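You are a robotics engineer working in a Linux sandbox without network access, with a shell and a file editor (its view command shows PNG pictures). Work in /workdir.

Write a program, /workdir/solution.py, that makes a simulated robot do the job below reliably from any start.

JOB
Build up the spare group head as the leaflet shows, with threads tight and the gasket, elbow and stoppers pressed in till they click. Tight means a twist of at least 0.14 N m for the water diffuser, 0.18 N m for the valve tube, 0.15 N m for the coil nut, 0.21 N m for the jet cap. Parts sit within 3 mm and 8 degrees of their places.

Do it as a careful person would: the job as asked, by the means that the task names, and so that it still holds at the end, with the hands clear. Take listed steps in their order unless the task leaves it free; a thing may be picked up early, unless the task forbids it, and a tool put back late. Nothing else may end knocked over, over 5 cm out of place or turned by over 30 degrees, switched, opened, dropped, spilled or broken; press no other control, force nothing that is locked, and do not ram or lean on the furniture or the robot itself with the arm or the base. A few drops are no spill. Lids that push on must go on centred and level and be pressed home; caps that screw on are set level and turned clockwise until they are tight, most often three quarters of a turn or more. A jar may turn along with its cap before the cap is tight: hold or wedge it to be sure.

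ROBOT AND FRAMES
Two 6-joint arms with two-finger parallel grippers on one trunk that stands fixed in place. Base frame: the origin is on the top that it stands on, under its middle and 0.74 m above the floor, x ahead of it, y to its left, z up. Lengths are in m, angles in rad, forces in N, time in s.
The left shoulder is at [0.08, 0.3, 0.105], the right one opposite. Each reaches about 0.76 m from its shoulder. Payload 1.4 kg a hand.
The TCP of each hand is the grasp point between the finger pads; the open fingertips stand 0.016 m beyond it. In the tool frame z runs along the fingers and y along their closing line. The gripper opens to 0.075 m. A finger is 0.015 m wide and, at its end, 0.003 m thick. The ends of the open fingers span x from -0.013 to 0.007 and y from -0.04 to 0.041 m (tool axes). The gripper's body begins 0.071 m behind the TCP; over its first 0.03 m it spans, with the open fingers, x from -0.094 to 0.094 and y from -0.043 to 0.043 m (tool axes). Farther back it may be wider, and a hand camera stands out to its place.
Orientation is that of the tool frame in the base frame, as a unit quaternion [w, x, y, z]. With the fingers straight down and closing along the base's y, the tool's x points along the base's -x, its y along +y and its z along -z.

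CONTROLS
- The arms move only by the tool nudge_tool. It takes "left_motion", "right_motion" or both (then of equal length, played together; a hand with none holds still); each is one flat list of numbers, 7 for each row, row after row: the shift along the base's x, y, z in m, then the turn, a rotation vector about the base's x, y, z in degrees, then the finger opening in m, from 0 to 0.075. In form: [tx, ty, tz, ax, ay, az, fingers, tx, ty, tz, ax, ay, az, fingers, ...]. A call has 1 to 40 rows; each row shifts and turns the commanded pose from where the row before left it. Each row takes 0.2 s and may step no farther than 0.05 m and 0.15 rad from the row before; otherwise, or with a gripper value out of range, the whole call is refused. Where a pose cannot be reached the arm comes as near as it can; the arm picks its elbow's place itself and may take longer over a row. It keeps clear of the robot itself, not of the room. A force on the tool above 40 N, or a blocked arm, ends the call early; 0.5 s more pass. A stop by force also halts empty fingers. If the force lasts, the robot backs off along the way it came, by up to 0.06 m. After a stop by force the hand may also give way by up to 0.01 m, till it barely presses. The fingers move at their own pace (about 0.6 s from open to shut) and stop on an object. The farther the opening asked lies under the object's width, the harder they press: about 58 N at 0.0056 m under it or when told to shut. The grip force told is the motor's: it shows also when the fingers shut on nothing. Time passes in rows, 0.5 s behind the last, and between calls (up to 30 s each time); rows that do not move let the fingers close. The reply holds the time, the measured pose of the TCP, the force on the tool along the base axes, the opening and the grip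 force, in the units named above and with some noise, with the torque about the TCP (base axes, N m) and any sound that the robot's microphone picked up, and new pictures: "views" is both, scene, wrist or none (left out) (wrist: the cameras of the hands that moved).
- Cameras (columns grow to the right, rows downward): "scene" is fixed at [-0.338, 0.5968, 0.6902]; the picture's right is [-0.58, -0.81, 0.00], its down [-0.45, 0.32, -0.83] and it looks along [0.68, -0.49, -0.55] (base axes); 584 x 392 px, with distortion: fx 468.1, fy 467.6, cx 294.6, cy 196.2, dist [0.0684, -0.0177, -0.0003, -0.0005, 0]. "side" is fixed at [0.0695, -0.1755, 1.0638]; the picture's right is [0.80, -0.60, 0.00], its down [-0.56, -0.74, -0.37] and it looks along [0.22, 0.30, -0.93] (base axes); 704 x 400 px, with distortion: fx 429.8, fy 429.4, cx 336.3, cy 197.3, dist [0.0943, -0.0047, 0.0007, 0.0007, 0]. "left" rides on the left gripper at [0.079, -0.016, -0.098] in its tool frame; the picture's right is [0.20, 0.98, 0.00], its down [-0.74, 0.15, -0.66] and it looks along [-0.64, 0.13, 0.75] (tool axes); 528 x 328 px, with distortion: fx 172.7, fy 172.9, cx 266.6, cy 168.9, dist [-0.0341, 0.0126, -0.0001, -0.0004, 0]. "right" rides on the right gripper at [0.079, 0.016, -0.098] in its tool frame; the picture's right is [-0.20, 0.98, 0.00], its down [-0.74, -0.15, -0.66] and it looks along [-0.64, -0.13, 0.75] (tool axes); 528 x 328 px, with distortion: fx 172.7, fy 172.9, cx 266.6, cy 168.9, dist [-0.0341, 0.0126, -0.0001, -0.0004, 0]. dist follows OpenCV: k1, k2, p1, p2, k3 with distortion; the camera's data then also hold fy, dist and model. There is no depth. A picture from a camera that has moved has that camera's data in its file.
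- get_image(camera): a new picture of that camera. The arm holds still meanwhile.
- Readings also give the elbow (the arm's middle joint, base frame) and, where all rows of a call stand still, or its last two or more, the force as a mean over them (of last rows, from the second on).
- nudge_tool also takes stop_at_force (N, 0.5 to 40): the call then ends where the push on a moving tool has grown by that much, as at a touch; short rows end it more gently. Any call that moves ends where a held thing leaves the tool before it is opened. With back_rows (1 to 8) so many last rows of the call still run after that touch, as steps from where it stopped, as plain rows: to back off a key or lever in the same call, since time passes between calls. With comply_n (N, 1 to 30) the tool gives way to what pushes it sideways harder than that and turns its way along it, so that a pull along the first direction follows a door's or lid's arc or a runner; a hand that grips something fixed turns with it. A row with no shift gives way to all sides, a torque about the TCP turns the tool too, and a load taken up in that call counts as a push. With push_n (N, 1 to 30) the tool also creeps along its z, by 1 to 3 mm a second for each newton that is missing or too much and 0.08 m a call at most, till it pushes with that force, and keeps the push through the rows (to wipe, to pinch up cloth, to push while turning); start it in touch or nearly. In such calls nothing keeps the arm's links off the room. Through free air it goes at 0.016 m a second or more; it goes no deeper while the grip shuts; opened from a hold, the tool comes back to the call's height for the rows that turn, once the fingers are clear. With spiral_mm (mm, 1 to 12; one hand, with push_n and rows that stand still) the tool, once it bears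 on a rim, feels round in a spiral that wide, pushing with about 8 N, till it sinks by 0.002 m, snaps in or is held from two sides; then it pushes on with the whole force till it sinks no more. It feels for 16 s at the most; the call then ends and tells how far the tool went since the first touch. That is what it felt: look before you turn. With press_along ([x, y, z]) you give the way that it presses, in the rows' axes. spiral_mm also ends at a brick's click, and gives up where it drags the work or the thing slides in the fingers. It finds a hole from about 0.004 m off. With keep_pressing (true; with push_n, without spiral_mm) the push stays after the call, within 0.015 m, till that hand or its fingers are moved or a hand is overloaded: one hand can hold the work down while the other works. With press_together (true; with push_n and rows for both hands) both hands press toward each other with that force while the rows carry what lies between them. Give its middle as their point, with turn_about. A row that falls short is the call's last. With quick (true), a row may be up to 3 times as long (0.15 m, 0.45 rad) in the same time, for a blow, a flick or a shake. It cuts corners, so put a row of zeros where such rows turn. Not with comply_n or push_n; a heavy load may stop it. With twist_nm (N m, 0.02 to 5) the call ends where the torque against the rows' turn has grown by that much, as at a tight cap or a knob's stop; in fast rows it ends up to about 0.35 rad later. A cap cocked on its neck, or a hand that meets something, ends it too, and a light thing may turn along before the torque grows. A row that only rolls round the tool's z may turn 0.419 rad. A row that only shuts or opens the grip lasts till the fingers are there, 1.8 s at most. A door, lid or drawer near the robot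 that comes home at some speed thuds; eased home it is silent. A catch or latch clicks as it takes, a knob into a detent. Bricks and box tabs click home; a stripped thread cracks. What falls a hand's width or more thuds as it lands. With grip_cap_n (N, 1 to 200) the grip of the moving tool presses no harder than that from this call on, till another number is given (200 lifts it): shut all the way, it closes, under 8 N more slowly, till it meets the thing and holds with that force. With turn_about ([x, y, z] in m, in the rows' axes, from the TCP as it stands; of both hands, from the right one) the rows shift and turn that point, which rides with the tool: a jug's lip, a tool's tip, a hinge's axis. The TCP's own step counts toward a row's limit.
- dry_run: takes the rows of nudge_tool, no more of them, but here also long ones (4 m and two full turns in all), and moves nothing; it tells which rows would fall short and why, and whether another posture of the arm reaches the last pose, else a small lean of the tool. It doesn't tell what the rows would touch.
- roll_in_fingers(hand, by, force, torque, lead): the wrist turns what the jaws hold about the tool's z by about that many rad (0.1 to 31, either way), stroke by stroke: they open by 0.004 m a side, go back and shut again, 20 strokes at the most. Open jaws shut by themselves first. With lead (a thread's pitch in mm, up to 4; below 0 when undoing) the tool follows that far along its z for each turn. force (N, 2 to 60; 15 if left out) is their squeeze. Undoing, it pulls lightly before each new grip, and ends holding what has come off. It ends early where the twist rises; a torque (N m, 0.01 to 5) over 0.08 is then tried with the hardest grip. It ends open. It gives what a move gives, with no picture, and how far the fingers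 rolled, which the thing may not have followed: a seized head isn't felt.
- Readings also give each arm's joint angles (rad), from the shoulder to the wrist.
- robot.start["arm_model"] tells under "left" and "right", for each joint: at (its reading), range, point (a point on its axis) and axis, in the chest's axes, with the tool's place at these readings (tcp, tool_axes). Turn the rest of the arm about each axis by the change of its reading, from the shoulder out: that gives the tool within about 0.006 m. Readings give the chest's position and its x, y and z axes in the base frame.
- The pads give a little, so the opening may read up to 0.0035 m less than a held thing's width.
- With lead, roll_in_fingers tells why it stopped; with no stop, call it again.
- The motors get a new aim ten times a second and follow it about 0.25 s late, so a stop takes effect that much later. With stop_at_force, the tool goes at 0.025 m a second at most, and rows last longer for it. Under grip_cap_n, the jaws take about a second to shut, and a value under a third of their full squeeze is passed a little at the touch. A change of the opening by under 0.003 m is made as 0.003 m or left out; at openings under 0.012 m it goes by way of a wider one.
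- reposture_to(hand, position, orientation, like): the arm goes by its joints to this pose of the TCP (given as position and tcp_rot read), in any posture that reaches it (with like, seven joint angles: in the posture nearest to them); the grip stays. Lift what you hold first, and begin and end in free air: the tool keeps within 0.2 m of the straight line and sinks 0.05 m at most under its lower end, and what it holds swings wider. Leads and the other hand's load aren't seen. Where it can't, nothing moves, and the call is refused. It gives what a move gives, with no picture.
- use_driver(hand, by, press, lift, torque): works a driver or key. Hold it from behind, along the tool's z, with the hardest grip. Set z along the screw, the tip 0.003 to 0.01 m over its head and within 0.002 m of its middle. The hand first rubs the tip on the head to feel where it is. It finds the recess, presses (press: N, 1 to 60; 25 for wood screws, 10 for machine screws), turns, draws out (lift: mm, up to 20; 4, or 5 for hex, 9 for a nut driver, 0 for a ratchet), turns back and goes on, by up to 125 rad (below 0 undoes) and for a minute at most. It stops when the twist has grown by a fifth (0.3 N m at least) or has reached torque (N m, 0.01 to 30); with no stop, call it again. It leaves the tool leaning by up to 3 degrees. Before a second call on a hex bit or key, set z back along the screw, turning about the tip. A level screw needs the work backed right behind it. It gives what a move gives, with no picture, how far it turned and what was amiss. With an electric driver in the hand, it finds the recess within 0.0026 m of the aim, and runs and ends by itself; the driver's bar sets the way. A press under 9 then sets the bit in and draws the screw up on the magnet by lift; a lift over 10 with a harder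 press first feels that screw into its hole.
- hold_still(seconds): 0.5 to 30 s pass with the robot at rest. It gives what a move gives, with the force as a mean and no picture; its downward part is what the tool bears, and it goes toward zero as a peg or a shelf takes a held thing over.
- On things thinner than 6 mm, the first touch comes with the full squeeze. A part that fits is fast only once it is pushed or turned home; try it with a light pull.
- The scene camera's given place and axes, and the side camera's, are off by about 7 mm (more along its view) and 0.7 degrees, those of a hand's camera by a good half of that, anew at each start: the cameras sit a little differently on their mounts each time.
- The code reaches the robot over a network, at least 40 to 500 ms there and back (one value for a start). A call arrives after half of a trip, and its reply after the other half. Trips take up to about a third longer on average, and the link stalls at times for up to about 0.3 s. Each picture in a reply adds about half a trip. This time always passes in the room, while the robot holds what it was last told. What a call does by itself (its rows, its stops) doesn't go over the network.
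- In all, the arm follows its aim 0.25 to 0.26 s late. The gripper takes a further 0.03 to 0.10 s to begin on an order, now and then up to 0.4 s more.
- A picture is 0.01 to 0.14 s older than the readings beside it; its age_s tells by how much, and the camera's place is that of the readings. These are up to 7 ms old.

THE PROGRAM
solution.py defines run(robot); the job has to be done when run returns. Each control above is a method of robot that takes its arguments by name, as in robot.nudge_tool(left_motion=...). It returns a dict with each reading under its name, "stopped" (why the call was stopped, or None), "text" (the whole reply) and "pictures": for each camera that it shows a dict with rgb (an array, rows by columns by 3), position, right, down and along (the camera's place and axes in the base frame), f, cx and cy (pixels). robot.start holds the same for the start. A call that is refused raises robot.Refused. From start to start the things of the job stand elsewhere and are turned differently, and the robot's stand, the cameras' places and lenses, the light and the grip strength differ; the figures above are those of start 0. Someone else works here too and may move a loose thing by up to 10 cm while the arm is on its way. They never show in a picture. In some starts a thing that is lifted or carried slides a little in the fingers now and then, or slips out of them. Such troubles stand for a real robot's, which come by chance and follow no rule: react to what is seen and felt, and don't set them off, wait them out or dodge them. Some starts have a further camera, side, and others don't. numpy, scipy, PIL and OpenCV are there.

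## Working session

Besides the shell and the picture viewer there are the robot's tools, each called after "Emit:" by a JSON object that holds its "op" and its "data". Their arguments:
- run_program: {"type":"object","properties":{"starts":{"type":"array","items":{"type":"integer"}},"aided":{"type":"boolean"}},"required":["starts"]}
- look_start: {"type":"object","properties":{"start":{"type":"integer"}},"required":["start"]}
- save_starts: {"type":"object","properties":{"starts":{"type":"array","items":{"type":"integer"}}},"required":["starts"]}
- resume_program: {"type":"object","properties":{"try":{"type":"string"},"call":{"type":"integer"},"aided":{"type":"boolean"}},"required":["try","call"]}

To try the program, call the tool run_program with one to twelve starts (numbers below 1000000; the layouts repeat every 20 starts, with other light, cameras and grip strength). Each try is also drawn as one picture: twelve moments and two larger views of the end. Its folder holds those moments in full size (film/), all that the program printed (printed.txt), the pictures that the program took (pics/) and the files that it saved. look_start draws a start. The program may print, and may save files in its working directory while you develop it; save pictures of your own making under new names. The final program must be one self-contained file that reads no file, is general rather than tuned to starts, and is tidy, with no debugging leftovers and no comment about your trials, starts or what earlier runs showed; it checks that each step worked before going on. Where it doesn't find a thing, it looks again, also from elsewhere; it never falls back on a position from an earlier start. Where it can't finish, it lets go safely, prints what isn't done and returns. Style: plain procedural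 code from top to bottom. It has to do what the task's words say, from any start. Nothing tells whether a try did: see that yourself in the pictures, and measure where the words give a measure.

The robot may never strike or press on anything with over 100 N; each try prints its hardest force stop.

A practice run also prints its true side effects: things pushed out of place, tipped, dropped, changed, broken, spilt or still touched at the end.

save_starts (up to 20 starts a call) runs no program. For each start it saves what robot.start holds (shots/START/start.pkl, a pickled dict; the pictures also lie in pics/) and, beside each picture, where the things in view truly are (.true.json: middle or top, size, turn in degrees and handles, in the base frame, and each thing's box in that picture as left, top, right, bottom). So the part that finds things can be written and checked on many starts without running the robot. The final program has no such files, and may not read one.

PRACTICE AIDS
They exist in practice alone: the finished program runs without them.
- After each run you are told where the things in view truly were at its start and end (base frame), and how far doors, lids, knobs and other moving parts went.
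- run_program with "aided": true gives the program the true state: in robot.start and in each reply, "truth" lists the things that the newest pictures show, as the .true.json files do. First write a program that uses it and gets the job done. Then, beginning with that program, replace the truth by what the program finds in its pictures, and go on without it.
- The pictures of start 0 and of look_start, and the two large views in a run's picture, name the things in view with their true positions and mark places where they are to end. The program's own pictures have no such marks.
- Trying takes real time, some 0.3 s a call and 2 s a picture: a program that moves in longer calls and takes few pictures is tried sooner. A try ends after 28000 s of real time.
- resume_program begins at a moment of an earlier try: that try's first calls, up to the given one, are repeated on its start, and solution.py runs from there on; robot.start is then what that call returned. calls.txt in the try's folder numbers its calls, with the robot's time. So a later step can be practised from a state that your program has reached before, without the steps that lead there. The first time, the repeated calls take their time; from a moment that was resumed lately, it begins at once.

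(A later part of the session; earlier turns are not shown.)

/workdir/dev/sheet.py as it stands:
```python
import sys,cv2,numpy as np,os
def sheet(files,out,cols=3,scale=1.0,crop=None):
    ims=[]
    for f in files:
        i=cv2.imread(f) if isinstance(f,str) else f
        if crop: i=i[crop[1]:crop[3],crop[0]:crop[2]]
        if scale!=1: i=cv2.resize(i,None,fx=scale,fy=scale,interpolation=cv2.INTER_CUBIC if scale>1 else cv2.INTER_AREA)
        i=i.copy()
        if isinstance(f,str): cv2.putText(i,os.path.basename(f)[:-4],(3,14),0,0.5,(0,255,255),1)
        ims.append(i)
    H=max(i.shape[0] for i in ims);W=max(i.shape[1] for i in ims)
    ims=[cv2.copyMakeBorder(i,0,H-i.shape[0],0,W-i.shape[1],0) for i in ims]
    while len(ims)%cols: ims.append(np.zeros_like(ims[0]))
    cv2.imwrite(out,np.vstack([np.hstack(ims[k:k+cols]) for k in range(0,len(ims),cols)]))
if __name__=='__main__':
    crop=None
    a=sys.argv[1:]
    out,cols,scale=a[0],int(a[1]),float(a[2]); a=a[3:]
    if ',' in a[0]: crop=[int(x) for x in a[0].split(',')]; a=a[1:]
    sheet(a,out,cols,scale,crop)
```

View /tmp/a.png

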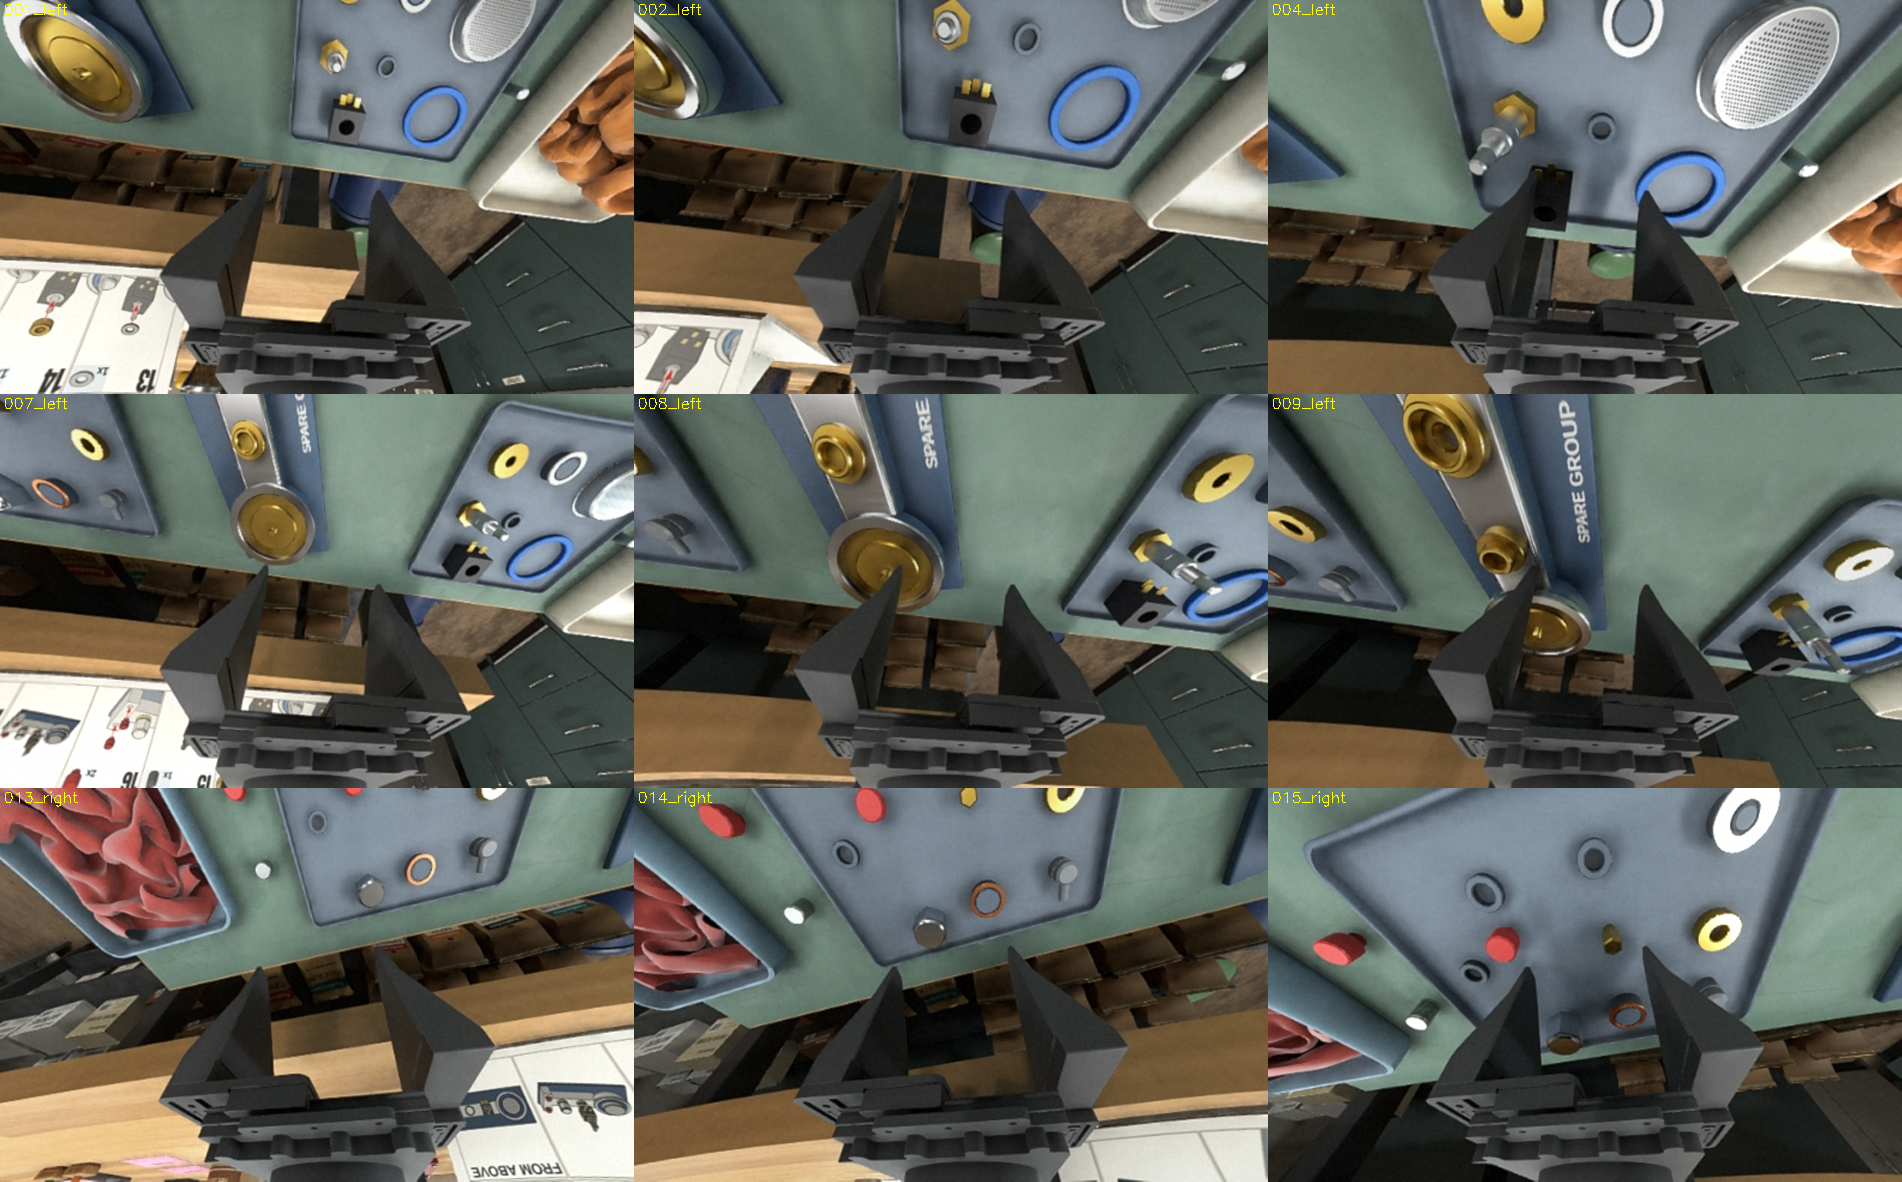

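View /tmp/b.png

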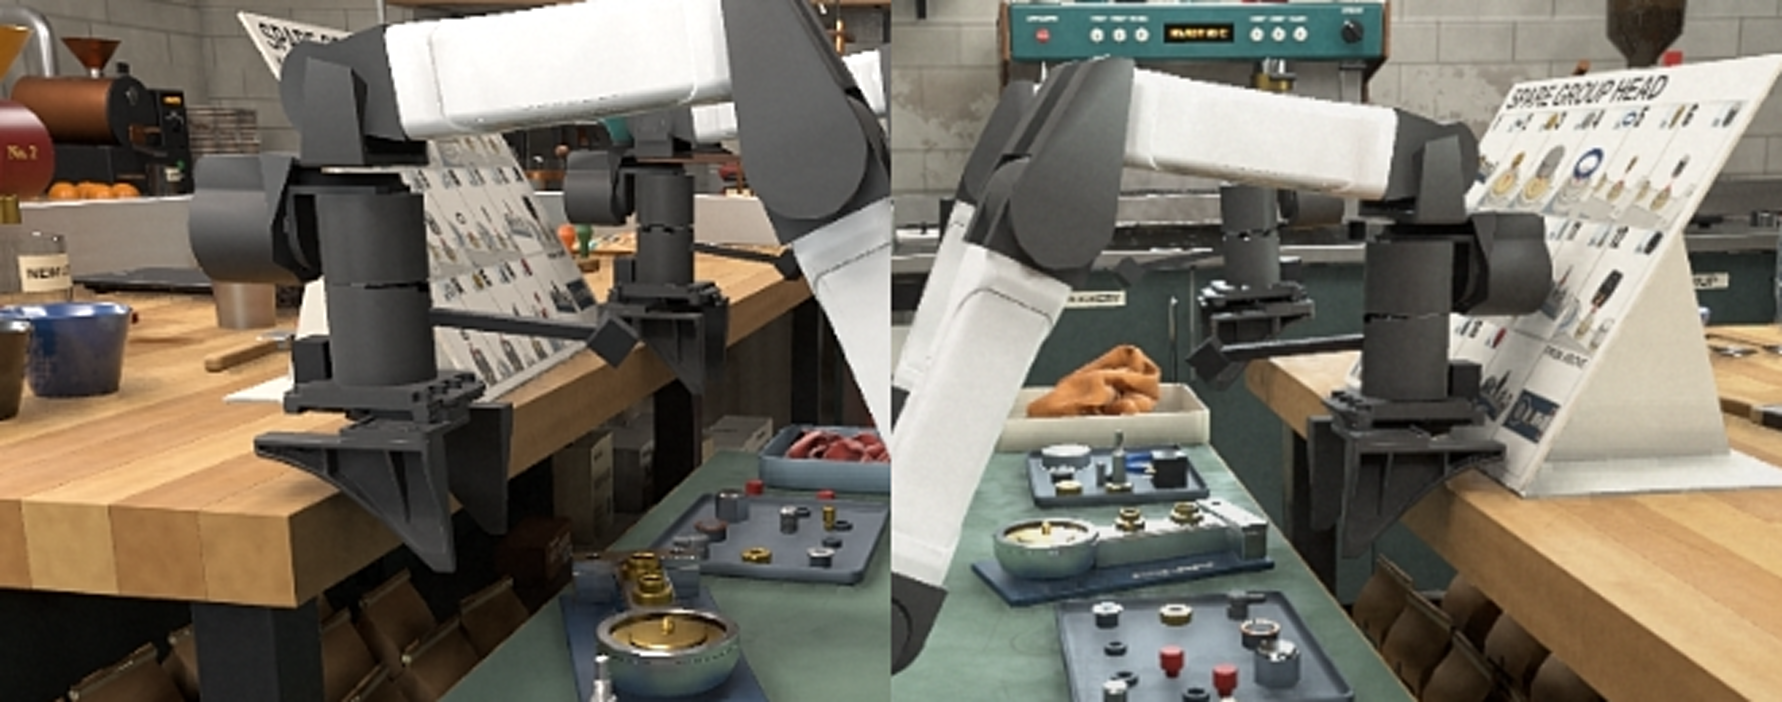

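```bash
cd /workdir; cat > dev/kin.py <<'EOF'
import numpy as np
from scipy.spatial.transform import Rotation as Rot
def q2R(q): return Rot.from_quat([q[1],q[2],q[3],q[0]]).as_matrix()
def expR(v): return Rot.from_rotvec(v).as_matrix()
def logR(R): return Rot.from_matrix(R).as_rotvec()
def rx(a): return expR([np.radians(a),0,0])
def ry(a): return expR([0,np.radians(a),0])
def rz(a): return expR([0,0,np.radians(a)])
def T_(R,p):
    T=np.eye(4);T[:3,:3]=R;T[:3,3]=p;return T
DOWN=np.diag([-1.,1,-1])
J=[0,1,3,4,5,6]
def ortho(R):
    u,s,vt=np.linalg.svd(R);return u@vt
class Arm:
    def __init__(s,start,h):
        m=start['arm_model'][h]; c=np.array([0,0,0.105])
        s.at=np.array(m['at'])[J]; s.rng=np.array(m['range'])[J]; s.pt=np.array(m['point'])[J]+c
        s.ax=np.array(m['axis'])[J]; s.ax/=np.linalg.norm(s.ax,axis=1)[:,None]
        s.T0=T_(ortho(np.array(m['tool_axes']).T),np.array(m['tcp'])+c)
    def fk(s,q,full=False):
        T=np.eye(4);P=[];A=[];Ts=[]
        for i in range(6):
            P.append(T[:3,:3]@s.pt[i]+T[:3,3]);A.append(T[:3,:3]@s.ax[i])
            R=expR(s.ax[i]*(q[i]-s.at[i]));T=T@T_(R,s.pt[i]-R@s.pt[i]);Ts.append(T)
        T=T@s.T0
        return (T,np.array(P),np.array(A),Ts) if full else T
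    def ik(s,Tw,q=None):
        q=s.at.copy() if q is None else np.array(q)
        for it in range(40):
            T,P,A,_=s.fk(q,True)
            e=np.r_[Tw[:3,3]-T[:3,3],logR(Tw[:3,:3]@T[:3,:3].T)]
            if np.abs(e).max()<1e-5:break
            Jm=np.vstack([np.cross(A,T[:3,3]-P).T,A.T])
            d=np.linalg.solve(Jm.T@Jm+1e-5*np.eye(6),Jm.T@e); q=q+d*min(1,0.4/np.abs(d).max())
        return q,min((q-s.rng[:,0]).min(),(s.rng[:,1]-q).min()) if np.abs(e).max()<1e-3 else -9
def pose(r,h): return T_(q2R(r[h+'_tcp_rot']),r[h+'_position'])
def joints(r,h): return np.array(r[h+'_joint angles'])[J]
def campose(p): return T_(ortho(np.c_[p['right'],p['down'],p['along']]),p['position'])
EOF
cd dev; python3 - <<'EOF'
import pickle
from kin import *
np.set_printoptions(precision=4,suppress=True,linewidth=150)
s=pickle.load(open('../shots/0/start.pkl','rb'))
L=pickle.load(open('../runs/002_start0/log.pkl','rb'))
for h in('left','right'):
    a=Arm(s,h)
    for t,r in L:
        if h in r.get('pictures',{}):
            T=a.fk(joints(r,h));M=pose(r,h);C=np.linalg.inv(M)@campose(r['pictures'][h])
            print(h,(T[:3,3]-M[:3,3])*1000,np.degrees(logR(T[:3,:3]@M[:3,:3].T)),C[:3,3]*1000,np.degrees(logR(C[:3,:3])))
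a=Arm(s,'left')
for r_ in (0.12,0.16,0.2,0.25,0.3,0.35,0.4,0.45,0.5,0.55):
    ok=[z for z in np.arange(0,0.3,0.005) if a.ik(T_(DOWN,[0.06+r_,0.3,z]))[1]>0.0]
    print(r_,min(ok) if ok else None,max(ok) if ok else None)
for st in range(20):
    s=pickle.load(open(f'../shots/{st}/start.pkl','rb'))
    print(st,[(np.round((np.linalg.inv(pose(s,h))@campose(s['pictures'][h]))[:3,3]*1000,1),s['pictures'][h]['f'],s['pictures'][h]['cx'],s['pictures'][h]['cy'],s['pictures'][h]['dist'][:2]) for h in('left',)],s['left_position'],s['chest position'])
EOF
```

```text
left [-0.1681  0.2987 -0.1408] [ 0.0109 -0.0348 -0.0052] [ 78.5909 -15.3955 -97.5558] [-34.3828 -28.0306  74.7265]
left [ 0.2267  0.3915 -0.279 ] [ 0.0703 -0.0082  0.0397] [ 78.2561 -15.7257 -97.569 ] [-34.3662 -27.911   74.7208]
left [ 0.183  -0.0635  0.388 ] [ 0.0794 -0.1122 -0.0066] [ 78.4853 -15.8216 -97.5619] [-34.4512 -27.9303  74.659 ]
left [ 0.3072 -0.3    -0.1737] [-0.0768  0.0179 -0.1208] [ 78.4793 -15.5342 -97.7651] [-34.2787 -27.988   74.722 ]
left [0.0499 0.297  0.0191] [-0.0469  0.0229  0.1085] [ 78.7747 -15.4358 -97.8091] [-34.2874 -27.9815  74.671 ]
left [ 0.1687 -0.0375  0.0131] [-0.0337 -0.0247  0.0505] [ 78.5355 -15.7878 -97.6625] [-34.357  -27.9528  74.6588]
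left [-0.3765  0.2008 -0.1471] [ 0.0383  0.0848 -0.0058] [ 78.4625 -15.4373 -97.8382] [-34.3549 -27.9573  74.6434]
left [-0.513   0.3229 -0.2718] [ 0.0222  0.1956 -0.1032] [ 78.4139 -15.4499 -98.0564] [-34.209  -27.9575  74.7846]
left [ 0.0636 -0.0741 -0.1276] [ 0.0083 -0.0598  0.0536] [ 78.4542 -15.6943 -97.501 ] [-34.3605 -27.9456  74.677 ]
right [-0.1271 -0.3471 -0.0181] [-0.0764  0.0856  0.0029] [ 78.6905  16.5905 -98.1319] [-29.4602 -36.2937  96.8298]
right [ 0.4266 -0.1165  0.336 ] [ 0.0542 -0.0706 -0.0096] [ 78.6628  16.4571 -98.0641] [-29.4747 -36.1589  96.816 ]
right [-0.5466 -0.1501 -0.1642] [-0.0807  0.0624  0.0543] [ 78.8357  16.5291 -98.1894] [-29.4737 -36.2662  96.8146]
right [-0.0789 -0.1886  0.1051] [-0.0224  0.0627 -0.0544] [ 78.6167  16.6    -98.2321] [-29.472  -36.1393  96.8765]
right [-0.1214  0.1566 -1.1619] [-0.0755  0.1133  0.0661] [ 78.7591  16.6195 -97.7468] [-29.5935 -36.2016  96.8354]
right [-0.0693  0.4708 -0.3651] [ 0.0151  0.111  -0.0116] [ 78.4015  16.5506 -98.0034] [-29.4553 -36.1268  96.9403]
0.12 0.0 0.155
0.16 0.0 0.17
0.2 0.0 0.17500000000000002
0.25 0.0 0.17500000000000002
0.3 0.0 0.165
0.35 0.0 0.145
0.4 0.0 0.11
0.45 0.0 0.05
0.5 None None
0.55 None None
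0 [(array([ 78.3, -15.6, -97.6]), 172.7, 266.6, 168.9, array([-0.0341,  0.0126]))] [0.397, 0.2973, 0.1288] [-0.0001, 0.0002, 0.1051]
1 [(array([ 78.2, -15.8, -97.7]), 172.7, 266.6, 168.9, array([-0.0341,  0.0126]))] [0.3986, 0.2979, 0.13] [-0.0003, 0.0, 0.1049]
2 [(array([ 77.8, -16.5, -97.6]), 172.7, 266.6, 168.9, array([-0.0341,  0.0126]))] [0.3968, 0.2974, 0.1308] [-0.0001, -0.0001, 0.1049]
3 [(array([ 78.1, -16. , -97.7]), 172.7, 266.6, 168.9, array([-0.0341,  0.0126]))] [0.3886, 0.2202, 0.1254] [-0.0001, -0.0001, 0.1049]
4 [(array([ 78.7, -15.5, -97.7]), 172.7, 266.6, 168.9, array([-0.0341,  0.0126]))] [0.3991, 0.297, 0.1485] [-0.0002, 0.0001, 0.105]
5 [(array([ 78.9, -17. , -97.6]), 172.7, 266.6, 168.9, array([-0.0341,  0.0126]))] [0.3061, 0.297, 0.1273] [-0.0001, -0.0001, 0.1051]
6 [(array([ 78.6, -17.1, -97.5]), 172.7, 266.6, 168.9, array([-0.0341,  0.0126]))] [0.3065, 0.2971, 0.1225] [-0.0001, 0.0, 0.105]
7 [(array([ 77.6, -16.6, -95.9]), 172.7, 266.6, 168.9, array([-0.0341,  0.0126]))] [0.3968, 0.2979, 0.1313] [0.0001, 0.0, 0.1051]
8 [(array([ 78.6, -15.6, -97.4]), 172.7, 266.6, 168.9, array([-0.0341,  0.0126]))] [0.3975, 0.2969, 0.1298] [0.0002, 0.0001, 0.1049]
9 [(array([ 77.7, -16.6, -97.6]), 172.7, 266.6, 168.9, array([-0.0341,  0.0126]))] [0.3971, 0.2968, 0.1278] [-0.0, -0.0, 0.1051]
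10 [(array([ 78.2, -16. , -97.7]), 172.7, 266.6, 168.9, array([-0.0341,  0.0126]))] [0.3974, 0.2969, 0.1301] [0.0001, 0.0001, 0.105]
11 [(array([ 78.4, -15.6, -97.7]), 172.7, 266.6, 168.9, array([-0.0341,  0.0126]))] [0.397, 0.2971, 0.1293] [0.0001, -0.0001, 0.105]
12 [(array([ 78.4, -16.9, -97.7]), 172.7, 266.6, 168.9, array([-0.0341,  0.0126]))] [0.3978, 0.2963, 0.132] [0.0, -0.0001, 0.1049]
13 [(array([ 78. , -16.7, -97.6]), 172.7, 266.6, 168.9, array([-0.0341,  0.0126]))] [0.3979, 0.2975, 0.1286] [0.0, 0.0002, 0.1051]
14 [(array([ 79.1, -16.2, -97.6]), 172.7, 266.6, 168.9, array([-0.0341,  0.0126]))] [0.3888, 0.2206, 0.126] [0.0001, 0.0, 0.1051]
15 [(array([ 77.4, -16.6, -97.4]), 172.7, 266.6, 168.9, array([-0.0341,  0.0126]))] [0.3967, 0.2972, 0.134] [-0.0, 0.0001, 0.105]
16 [(array([ 78.1, -15.9, -97.5]), 172.7, 266.6, 168.9, array([-0.0341,  0.0126]))] [0.3967, 0.297, 0.1298] [0.0, 0.0001, 0.1051]
17 [(array([ 78.6, -15.6, -97.6]), 172.7, 266.6, 168.9, array([-0.0341,  0.0126]))] [0.3986, 0.2968, 0.127] [-0.0001, 0.0001, 0.105]
18 [(array([ 79.1, -16.7, -97.6]), 172.7, 266.6, 168.9, array([-0.0341,  0.0126]))] [0.3978, 0.2969, 0.1299] [-0.0001, 0.0, 0.1051]
19 [(array([ 78.2, -17. , -97.3]), 172.7, 266.6, 168.9, array([-0.0341,  0.0126]))] [0.3981, 0.2969, 0.1302] [0.0001, -0.0001, 0.1049]
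```

```bash
cd /workdir; cat > dev/devlib.py <<'EOF'
import numpy as np, pickle, time
from kin import *
np.set_printoptions(precision=4,suppress=True,linewidth=170)
class Dev:
    def __init__(s,robot):
        s.robot=robot; s.r=robot.start; s.log=[]
        st=robot.start if 'arm_model' in robot.start else pickle.load(open('/workdir/shots/0/start.pkl','rb'))
        s.arm={h:Arm(st,h) for h in('left','right')}
        s.cmd={h:pose(s.r,h) for h in s.arm}; s.w={h:s.r[h+'_width'] for h in s.arm}
    def call(s,h,rows,tag='',**kw):
        s.r=r=s.robot.nudge_tool(**{h+'_motion':[float(x) for row in rows for x in row]},**kw)
        s.note(tag,h,r); return r
    def note(s,tag,h,r):
        s.r=r
        extra=[l for l in r['text'].split('\n') if not any(l.startswith(k) for k in('clock','left_','right_','chest','left joints','right joints'))]
        if extra or r['stopped']: print('   !',tag,r['stopped'],extra)
        s.log.append((tag,h,s.cmd[h].copy(),r))
    def go(s,h,p=None,R=None,w=None,views='none',tag='',step=0.03,hold=0,quiet=False,**kw):
        C=s.cmd[h]; p=C[:3,3] if p is None else np.array(p,float); R=C[:3,:3] if R is None else R
        if w is not None: s.w[h]=w
        q,m=s.arm[h].ik(T_(R,p),joints(s.r,h))
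        if m<0.01: print('skip',tag,p,round(m,3)); return None
        d=p-C[:3,3]; rv=logR(R@C[:3,:3].T)
        n=int(max(1,np.ceil(np.linalg.norm(d)/step),np.ceil(np.linalg.norm(rv)/0.14)))
        rows=[list(d/n)+list(np.degrees(rv)/n)+[s.w[h]]]*n+[[0]*6+[s.w[h]]]*hold
        s.cmd[h]=T_(R,p)
        r=s.call(h,rows,tag,views=views,**kw)
        if not quiet: s.show(h,tag)
        return r
    def show(s,h,tag=''):
        r=s.r;M=pose(r,h);C=s.cmd[h]
        print(tag,h[0],'t',r['clock'],'at',np.round(M[:3,3]*1000,1),'err',np.round((M[:3,3]-C[:3,3])*1000,1),np.round(np.degrees(logR(M[:3,:3]@C[:3,:3].T)),1),'F',r[h+'_wrist_force'],'M',r[h+'_wrist_torque'],'w',r[h+'_width'],r[h+'_grasp_force'])
    def save(s,fn='log.pkl'): pickle.dump(s.log,open(fn,'wb'))
EOF
cat > solution.py <<'EOF'
import sys; sys.path.insert(0,'/workdir/dev')
from devlib import *
def run(robot):
    d=Dev(robot)
    for h,sg in(('left',1),('right',-1)):
        d.go(h,[0.39,sg*0.3,0.14],DOWN)
        d.go(h,[0.27,sg*0.3,0.14],DOWN,views='wrist',hold=1)
        d.go(h,[0.14,sg*0.14,0.05+0.05],rz(-sg*60)@DOWN)
        d.go(h,[0.13,sg*0.14,0.04],rz(-sg*60)@DOWN,views='wrist',hold=1,tag='fing')
        for w in(0.06,0.045,0.03,0.015,0.0):
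            d.go(h,w=w,views='wrist',hold=4,tag='fing')
        d.go(h,[0.14,sg*0.14,0.13],rz(-sg*60)@DOWN,w=0.075)
        if h=='left':
            p=np.array([0.25,0.1,0.12]);d.go(h,p,rz(-45)@DOWN,hold=2)
            for ax in range(3):
                for k in [1,1,1,1,1,1,-1,-1,-1,-1,-1,-1,-1,-1,1,1]:
                    p=p+np.eye(3)[ax]*0.001*k; d.go(h,p,tag='step%d'%ax,hold=1)
        u=np.array([np.cos(np.radians(-164)),np.sin(np.radians(-164)),0]);c=np.array([0.276,0.053,0])
        for s_ in(-0.07,0.0,0.05,0.10):
            for psi in(-100,-50,0,50,100):
                t=c+u*s_
                az=np.degrees(np.arctan2(t[1]-sg*0.3,t[0]-0.06))
                R=rz(az+psi*0.9)@DOWN
                p=t-R[:,0]*0.045;p[2]=0.092
                if p[0]>0.34: p[2]=0.125
                if d.arm[h].ik(T_(R,p))[1]<0.03: continue
                if p[2]>d.cmd[h][2,3]+0.01: d.go(h,[*d.cmd[h][:2,3],p[2]],quiet=True)
                if p[2]<d.cmd[h][2,3]-0.01: d.go(h,[*p[:2],d.cmd[h][2,3]],R,quiet=True)
                d.go(h,p,R,views='wrist',hold=1,tag='head')
        d.go(h,[0.22,sg*0.1,0.13],DOWN)
        d.go(h,[0.25,sg*0.33,0.14],DOWN)
    d.save()
EOF
```

```text
(no output)
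```

Emit:
{"op": "run_program", "data": {"starts": [0]}}

```text
start 0: the program ran to its end; ended at 165 s after 101 calls; force stops 0; side effects: none; picture: runs/003_start0/film.png
truly, at the start (base frame, m): spare group head middle [0.276, 0.053, 0.028], turned -164.0 degrees; shower cup middle [0.253, 0.437, 0.016], turned -90.0 degrees; valve seal middle [0.243, 0.36, 0.02], turned -90.0 degrees; valve plunger middle [0.298, 0.504, 0.014], turned 43.0 degrees; solenoid coil middle [0.354, 0.325, 0.024], turned -90.0 degrees; coil washer middle [0.246, -0.117, 0.019], turned -90.0 degrees; flow jet middle [0.286, -0.18, 0.017], turned 25.0 degrees; jet strainer middle [0.315, -0.344, 0.011], turned 28.0 degrees; copper ring middle [0.356, -0.18, 0.019], turned -90.0 degrees; water diffuser middle [0.246, 0.303, 0.012], turned -90.0 degrees; blue gasket middle [0.343, 0.433, 0.01], turned -90.0 degrees; valve tube middle [0.301, 0.3, 0.041], turned -90.0 degrees; coil nut middle [0.301, -0.117, 0.011], turned -90.0 degrees; drain elbow middle [0.358, -0.117, 0.017], turned -90.0 degrees; jet cap middle [0.365, -0.236, 0.019], turned 144.0 degrees; red stopper middle [0.272, -0.241, 0.016], turned -131.0 degrees
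truly, at the end (base frame, m): spare group head middle [0.276, 0.053, 0.028], turned -164.0 degrees; shower cup middle [0.253, 0.437, 0.016], turned -90.0 degrees; valve seal middle [0.243, 0.36, 0.02], turned -90.0 degrees; valve plunger middle [0.298, 0.504, 0.014], turned 43.0 degrees; solenoid coil middle [0.354, 0.325, 0.024], turned -90.0 degrees; coil washer middle [0.246, -0.117, 0.019], turned -90.0 degrees; flow jet middle [0.286, -0.18, 0.017], turned 25.0 degrees; jet strainer middle [0.315, -0.344, 0.011], turned 28.0 degrees; copper ring middle [0.356, -0.18, 0.019], turned -90.0 degrees; water diffuser middle [0.246, 0.303, 0.012], turned -90.0 degrees; blue gasket middle [0.343, 0.433, 0.01], turned -90.0 degrees; valve tube middle [0.301, 0.3, 0.041], turned -90.0 degrees; coil nut middle [0.301, -0.117, 0.011], turned -90.0 degrees; drain elbow middle [0.358, -0.117, 0.017], turned -90.0 degrees; jet cap middle [0.365, -0.236, 0.019], turned 144.0 degrees; red stopper middle [0.272, -0.241, 0.016], turned -131.0 degrees
01, 0.0, -0.01] w 0.075 0.0
fing r t 114.4 at [ 130.5 -138.6   41. ] err [0.5 1.4 1. ] [ 0.2  0.1 -0.2] F [-0.4, -1.1, -0.5] M [-0.02, -0.02, 0.01] w 0.06 0.1
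fing r t 116.2 at [ 130.6 -138.3   40.9] err [0.6 1.7 0.9] [ 0.3  0.  -0.3] F [0.0, 0.5, -0.9] M [0.01, -0.01, 0.01] w 0.045 0.0
fing r t 118.0 at [ 130.5 -138.5   40.8] err [0.5 1.5 0.8] [ 0.3  0.  -0.1] F [0.4, 0.7, 0.4] M [-0.02, -0.02, 0.02] w 0.03 0.0
fing r t 119.9 at [ 130.5 -138.5   40.8] err [0.5 1.5 0.8] [ 0.3  0.  -0.1] F [0.6, -1.0, 0.4] M [0.0, -0.02, 0.0] w 0.015 0.1
fing r t 121.7 at [ 130.4 -138.6   40.8] err [0.4 1.4 0.8] [ 0.3  0.  -0.1] F [-0.3, 0.1, -0.3] M [-0.06, 0.03, 0.0] w 0.0 44.4
 r t 123.1 at [ 138.5 -141.4  128.5] err [-1.5 -1.4 -1.5] [-0.1  0.1 -0.1] F [1.3, 1.3, -1.2] M [0.02, 0.02, 0.03] w 0.075 0.1
skip  [0.3144 0.0295 0.13  ] -0.005
head r t 126.4 at [314.2  30.2  92.1] err [-0.2  0.7  0.1] [0.  0.  0.2] F [-1.2, -1.3, -1.7] M [0.05, 0.0, 0.02] w 0.075 0.0
head r t 131.8 at [237.8  76.4  89.6] err [ 0.2 -0.1 -2.4] [-0.2  0.1 -0. ] F [-0.2, -0.1, 1.1] M [0.01, 0.01, 0.0] w 0.075 0.1
head r t 137.1 at [268.6  17.3  91. ] err [ 0.3 -2.  -1. ] [-0.3  0.1  0.2] F [-2.4, -1.6, -1.2] M [0.06, 0.0, 0.03] w 0.075 0.0
head r t 139.1 at [273.   51.8  93.2] err [ 2.4 -1.8  1.2] [ 0.2 -0.2 -0.1] F [-0.1, -0.3, -0.9] M [0.01, 0.0, -0.01] w 0.075 0.0
head r t 142.3 at [215.3  80.2  90.5] err [ 1.8 -1.7 -1.5] [-0.3  0.2 -0.1] F [0.5, 0.5, 0.1] M [0.01, 0.0, -0.03] w 0.075 0.1
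head r t 144.5 at [188.2  59.8  90. ] err [ 0.6  0.6 -2. ] [-0.1  0.  -0. ] F [1.4, 1.8, 0.5] M [0.0, 0.04, 0.0] w 0.075 0.1
head r t 149.7 at [222.6  10.3  91.5] err [ 0.5  0.4 -0.5] [-0.1  0.2  0.5] F [0.2, -0.1, -0.4] M [0.01, 0.01, -0.01] w 0.075 0.0
head r t 151.7 at [223.   43.3  93.4] err [ 2.3 -1.   1.4] [ 0.3 -0.2  0.2] F [-0.9, -1.0, 0.2] M [0.0, -0.01, -0.04] w 0.075 0.2
head r t 153.8 at [198.   66.1  93.1] err [ 2.6 -1.6  1.1] [ 0.1  0.1 -0.1] F [0.0, -0.7, -0.6] M [0.01, 0.04, 0.0] w 0.075 0.0
head r t 155.8 at [163.2  65.8  89.1] err [ 2.2 -0.5 -2.9] [-0.3 -0.1 -0.1] F [-0.1, 1.3, -0.7] M [-0.03, 0.03, 0.02] w 0.075 0.1
head r t 157.9 at [140.6  41.1  90.9] err [ 3.   0.1 -1.1] [-0.6 -0.   0.1] F [-0.1, 0.6, 0.6] M [0.0, 0.0, -0.01] w 0.075 0.0
 r t 162.5 at [222.7 -97.6 128.6] err [ 2.7  2.4 -1.4] [ 0.  -0.1  0.5] F [0.8, 1.9, -0.1] M [0.01, -0.01, 0.04] w 0.075 0.0
 r t 164.7 at [ 251.  -331.3  140.5] err [ 1.  -1.3  0.5] [-0.6  0.   0.2] F [-1.6, 0.4, -0.5] M [-0.02, -0.01, -0.02] w 0.075 0.2
```

```bash
cd /workdir; grep -E "step" runs/003_start0/printed.txt | cut -c1-110; grep -E "^head l|!" runs/003_start0/printed.txt | cut -c1-130; ls runs/003_start0/pics/*.png | wc -l; ls runs/003_start0/pics/*.png | xargs -n1 basename | tr '\n' ' '
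```

```text
step0 l t 19.7 at [252.2 101.  119.5] err [ 1.2  1.  -0.5] [ 0.  -0.3 -0. ] F [-0.7, 1.1, 0.2] M [0.01, 0.02, 
step0 l t 20.6 at [253.1 100.8 119.7] err [ 1.1  0.8 -0.3] [ 0.  -0.3 -0. ] F [-0.5, 0.9, -0.2] M [-0.01, 0.01
step0 l t 21.6 at [253.1 100.8 119.7] err [ 0.1  0.8 -0.3] [ 0.  -0.3 -0. ] F [-0.9, 0.4, 0.0] M [0.02, 0.01, 
step0 l t 22.6 at [254.8 100.  119.6] err [ 0.8  0.  -0.4] [ 0.1 -0.1  0.1] F [-0.5, -0.4, -0.3] M [-0.02, 0.0
step0 l t 23.6 at [255.8 100.  119.9] err [ 0.8  0.  -0.1] [ 0.1 -0.1  0.2] F [-0.1, 0.3, 0.3] M [0.02, -0.05,
step0 l t 24.6 at [256.9  99.5 120. ] err [ 0.9 -0.5  0. ] [ 0.1 -0.1  0.2] F [-0.3, 0.2, -0.1] M [0.03, -0.01
step0 l t 25.6 at [256.1  98.9 119.9] err [ 1.1 -1.1 -0.1] [ 0.1 -0.1  0.1] F [0.1, 0.7, 1.3] M [-0.01, -0.01,
step0 l t 26.6 at [255.7  98.6 119.9] err [ 1.7 -1.4 -0.1] [ 0.1 -0.1  0.1] F [-0.3, 0.6, -0.6] M [0.02, 0.01,
step0 l t 27.6 at [254.8  99.1 119.9] err [ 1.8 -0.9 -0.1] [ 0.2 -0.1  0.1] F [0.7, -0.5, -0.7] M [-0.01, 0.02
step0 l t 28.6 at [254.1  99.  120.2] err [ 2.1 -1.   0.2] [ 0.2 -0.1  0.1] F [1.4, -0.1, 0.0] M [-0.02, 0.0, 
step0 l t 29.6 at [252.9  99.4 119. ] err [ 1.9 -0.6 -1. ] [0.4 0.1 0.1] F [1.3, -1.0, 0.1] M [0.01, 0.0, -0.0
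step0 l t 30.6 at [252.9  99.4 119. ] err [ 2.9 -0.6 -1. ] [0.4 0.1 0.1] F [1.1, -0.6, 0.3] M [0.03, -0.02, 0.
step0 l t 31.6 at [251.5  99.6 119.5] err [ 2.5 -0.4 -0.5] [ 0.3  0.  -0. ] F [0.3, 0.3, 0.2] M [0.05, 0.03, -
step0 l t 32.5 at [250.3  99.9 119.6] err [ 2.3 -0.1 -0.4] [ 0.3  0.  -0. ] F [0.1, 0.0, -0.4] M [-0.01, -0.06
step0 l t 33.5 at [250.5 100.1 119.6] err [ 1.5  0.1 -0.4] [0.3 0.  0.1] F [-0.8, -1.3, -0.1] M [0.01, -0.04, 
step0 l t 34.5 at [250.7  99.8 120.1] err [ 0.7 -0.2  0.1] [0.3 0.  0.1] F [-1.3, -0.9, 0.8] M [-0.01, 0.01, 0
step1 l t 35.5 at [251.1 100.2 120. ] err [ 1.1 -0.8  0. ] [ 0.2 -0.1  0.1] F [0.8, 0.0, 0.3] M [0.03, -0.01, 
step1 l t 36.5 at [250.8 101.2 119.7] err [ 0.8 -0.8 -0.3] [0.4 0.1 0.1] F [0.0, -0.6, -0.7] M [0.02, 0.03, 0.
step1 l t 37.5 at [251.2 101.6 119.7] err [ 1.2 -1.4 -0.3] [0.4 0.1 0.1] F [-0.1, 0.4, -0.8] M [0.0, -0.01, -0
step1 l t 38.5 at [250.2 102.3 119.5] err [ 0.2 -1.7 -0.5] [0.4 0.1 0.2] F [0.2, -0.5, -0.3] M [-0.03, -0.02, 
step1 l t 39.5 at [250.6 104.  119.9] err [ 0.6 -1.  -0.1] [0.3 0.  0.2] F [0.6, -0.9, 0.7] M [0.02, -0.01, 0.
step1 l t 40.5 at [250.4 104.8 119.4] err [ 0.4 -1.2 -0.6] [0.4 0.1 0.2] F [0.2, 0.1, 0.5] M [-0.02, 0.03, 0.0
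step1 l t 41.5 at [250.4 104.5 119.4] err [ 0.4 -0.5 -0.6] [0.4 0.1 0.2] F [0.2, 0.8, -0.2] M [-0.05, -0.01, -
step1 l t 42.5 at [250.2 104.5 119.5] err [ 0.2  0.5 -0.5] [0.4 0.1 0.1] F [-0.5, -0.5, 0.2] M [0.0, 0.0, -0.0
step1 l t 43.5 at [250.5 104.3 119.7] err [ 0.5  1.3 -0.3] [0.3 0.  0.1] F [0.0, -0.6, 0.1] M [-0.02, 0.01, -0
step1 l t 44.5 at [251.3 102.5 120.7] err [1.3 0.5 0.7] [ 0.1 -0.1  0.1] F [-0.8, 0.6, 0.0] M [0.0, 0.01, 0.0]
step1 l t 45.5 at [251.5 101.8 120.3] err [1.5 0.8 0.3] [ 0.1 -0.1  0.1] F [-0.1, 0.9, -0.6] M [-0.03, 0.03, -
step1 l t 46.5 at [250.8 101.3 120.2] err [0.8 1.3 0.2] [ 0.1 -0.1  0.1] F [0.1, -0.5, 0.0] M [0.02, 0.03, -0.
step1 l t 47.5 at [250.5  99.6 120. ] err [0.5 0.6 0. ] [ 0.2 -0.2 -0. ] F [-0.7, 0.5, -0.8] M [0.04, -0.01, -
step1 l t 48.5 at [250.5  97.8 120.2] err [ 0.5 -0.2  0.2] [ 0.1 -0.1 -0. ] F [0.8, 0.4, -0.7] M [0.03, 0.02, 
step1 l t 49.5 at [251.   98.3 120.3] err [ 1.  -0.7  0.3] [ 0.1 -0.1  0.1] F [-0.1, -0.4, -0.4] M [-0.03, 0.0
step1 l t 50.5 at [251.2  98.5 120.4] err [ 1.2 -1.5  0.4] [ 0.1 -0.1  0.2] F [0.3, -0.8, 0.1] M [-0.01, -0.03
step2 l t 51.5 at [250.7  99.1 120.6] err [ 0.7 -0.9 -0.4] [ 0.2 -0.1  0.2] F [-0.4, -0.2, -0.5] M [0.0, -0.02
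step2 l t 52.5 at [250.3  99.2 121.6] err [ 0.3 -0.8 -0.4] [0.3 0.  0.1] F [-0.7, -0.4, 0.5] M [0.0, 0.01, 0.0
step2 l t 53.7 at [250.1  99.4 122.3] err [ 0.1 -0.6 -0.7] [0.3 0.  0.1] F [0.1, -0.4, 0.1] M [0.0, -0.01, -0.
step2 l t 54.7 at [250.4  99.3 123.9] err [ 0.4 -0.7 -0.1] [0.3 0.  0.1] F [-0.9, -0.3, -0.7] M [-0.01, -0.02,
step2 l t 55.7 at [250.3  99.3 123.9] err [ 0.3 -0.7 -1.1] [0.3 0.  0.1] F [-0.8, -0.3, -0.9] M [0.03, -0.01, 
step2 l t 56.7 at [250.1  99.2 124.8] err [ 0.1 -0.8 -1.2] [0.3 0.  0.1] F [-0.1, -1.1, 0.0] M [0.0, -0.04, 0.
step2 l t 57.7 at [250.3  98.9 124.8] err [ 0.3 -1.1 -0.2] [ 0.2 -0.1  0.1] F [0.1, -0.1, 1.0] M [0.01, -0.01,
step2 l t 58.7 at [250.5  99.3 123.9] err [ 0.5 -0.7 -0.1] [ 0.2 -0.1  0.1] F [0.1, -0.4, 0.4] M [0.01, 0.03, 
step2 l t 59.6 at [250.   99.8 122.9] err [ 0.  -0.2 -0.1] [0.4 0.1 0.1] F [-0.5, -1.1, 0.6] M [-0.02, 0.03, 0
step2 l t 60.6 at [250.   99.7 122.9] err [ 0.  -0.3  0.9] [ 0.4  0.1 -0. ] F [0.7, -1.0, -0.6] M [0.05, -0.02
step2 l t 61.7 at [250.  100.1 120.5] err [ 0.   0.1 -0.5] [0.4 0.2 0.1] F [0.6, -0.8, 0.4] M [-0.03, 0.01, 0.
step2 l t 62.7 at [249.7  99.8 120.2] err [-0.3 -0.2  0.2] [ 0.4  0.1 -0. ] F [-0.2, -0.9, 0.5] M [0.0, 0.05, 
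step2 l t 63.7 at [250.2  99.5 119. ] err [ 0.2 -0.5  0. ] [0.3 0.  0.1] F [0.9, 0.1, -0.7] M [-0.05, -0.01, -
step2 l t 64.7 at [250.   99.4 117.3] err [ 0.  -0.6 -0.7] [ 0.3  0.  -0. ] F [0.6, -0.2, -0.2] M [0.01, 0.01,
step2 l t 65.7 at [249.8  99.6 117.4] err [-0.2 -0.4 -1.6] [ 0.4  0.1 -0. ] F [-0.2, 0.3, -0.2] M [-0.02, 0.01
step2 l t 66.7 at [249.8  99.9 117.9] err [-0.2 -0.1 -2.1] [ 0.4  0.1 -0. ] F [-0.1, 1.2, 0.0] M [-0.01, -0.04
head l t 70.5 at [315.3  36.7  93.9] err [ 0.2 -0.5  1.9] [-0.3 -0.1  0.2] F [0.4, 0.7, 0.9] M [-0.01, -0.03, 0.0] w 0.075 0.1
head l t 73.9 at [241.6  22.3  91.4] err [-0.5 -1.1 -0.6] [-0.   0.1 -0.1] F [0.7, -0.8, -0.4] M [0.0, 0.0, 0.02] w 0.075 0.0
head l t 75.9 at [271.1   8.1  93.1] err [-1.9 -0.   1.1] [-0.2  0.3 -0.3] F [-1.4, 1.2, -1.6] M [-0.02, -0.03, -0.02] w 0.075 0.0
head l t 78.0 at [306.   19.5  93.6] err [0.4 0.4 1.6] [-0.2  0.1 -0.5] F [-0.9, 0.4, 0.5] M [0.03, 0.03, -0.01] w 0.075 0.1
head l t 80.0 at [320.5  48.8  91.3] err [-0.4 -1.2 -0.7] [ 0.   0.2 -0.2] F [0.8, -0.5, -0.3] M [0.01, -0.02, -0.03] w 0.075 0.1
head l t 82.1 at [310.8  81.9  90.3] err [ 0.9 -0.7 -1.7] [ 0.1  0.1 -0.2] F [1.6, -0.4, 1.2] M [-0.03, -0.04, 0.04] w 0.075 0.0
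head l t 86.5 at [218.6  -5.7  91.6] err [ 0.2 -0.9 -0.4] [ 0.1 -0.1  0.2] F [0.1, -0.3, 0.3] M [-0.01, 0.01, -0.04] w 0.075 0.0
head l t 88.5 at [251.4   0.3  92.6] err [-0.9 -1.1  0.6] [-0.2 -0.3 -0.3] F [-1.4, 0.0, 0.5] M [0.03, 0.03, -0.03] w 0.075 0.1
head l t 90.6 at [272.1  28.5  90.8] err [ 0.2 -1.2 -1.2] [ 0.1 -0.  -0.4] F [1.3, -0.2, 0.6] M [0.02, 0.01, -0.02] w 0.075 0.0
head l t 92.6 at [265.8  62.4  91.3] err [ 0.  -1.2 -0.7] [ 0.2  0.1 -0.4] F [0.3, -0.8, 0.5] M [0.01, 0.01, 0.02] w 0.075 0.0
head l t 97.0 at [163.3 -17.2  92.4] err [-0.1 -0.7  0.4] [0.1 0.1 0.2] F [0.2, -0.4, 0.1] M [0.01, 0.05, 0.02] w 0.075 0.0
head l t 99.1 at [196.4 -16.2  92.9] err [-1.5 -0.4  0.9] [-0.1  0.1 -0.3] F [-2.0, 0.0, 0.4] M [0.01, 0.0, 0.03] w 0.075 0.1
head l t 101.1 at [220.4   8.1  91.6] err [-1.4 -0.9 -0.4] [ 0.2  0.1 -0.5] F [0.6, -0.7, -0.3] M [0.0, 0.02, 0.0] w 0.075 0.0
head l t 103.1 at [220.7  41.9  90.8] err [-0.4 -1.5 -1.2] [ 0.3  0.3 -0.4] F [-1.3, -0.2, -0.1] M [-0.03, 0.01, 0.05] w 0.075 0.1
43
000_left.png 000_right.png 000_scene.png 000_side.png 002_left.png 004_left.png 006_left.png 007_left.png 008_left.png 010_left.png 011_left.png 073_left.png 076_left.png 077_left.png 079_left.png 080_left.png 081_left.png 083_left.png 084_left.png 086_left.png 087_left.png 088_left.png 090_left.png 091_left.png 092_left.png 097_right.png 100_right.png 101_right.png 102_right.png 104_right.png 105_right.png 106_right.png 109_right.png 110_right.png 112_right.png 113_right.png 115_right.png 116_right.png 117_right.png 119_right.png 120_right.png 121_right.png 122_right.png 
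```

```bash
cd /workdir; P=runs/003_start0/pics; python3 dev/sheet.py /tmp/a.png 3 1.25 $P/0{73,76,77,79,80,81,83,84,86,87,90,91}_left.png;  python3 dev/sheet.py /tmp/b.png 3 1.6 100,110,430,328 $P/0{04,07,11}_left.png $P/{100,102,106}_right.png
```

```text
(no output)
```

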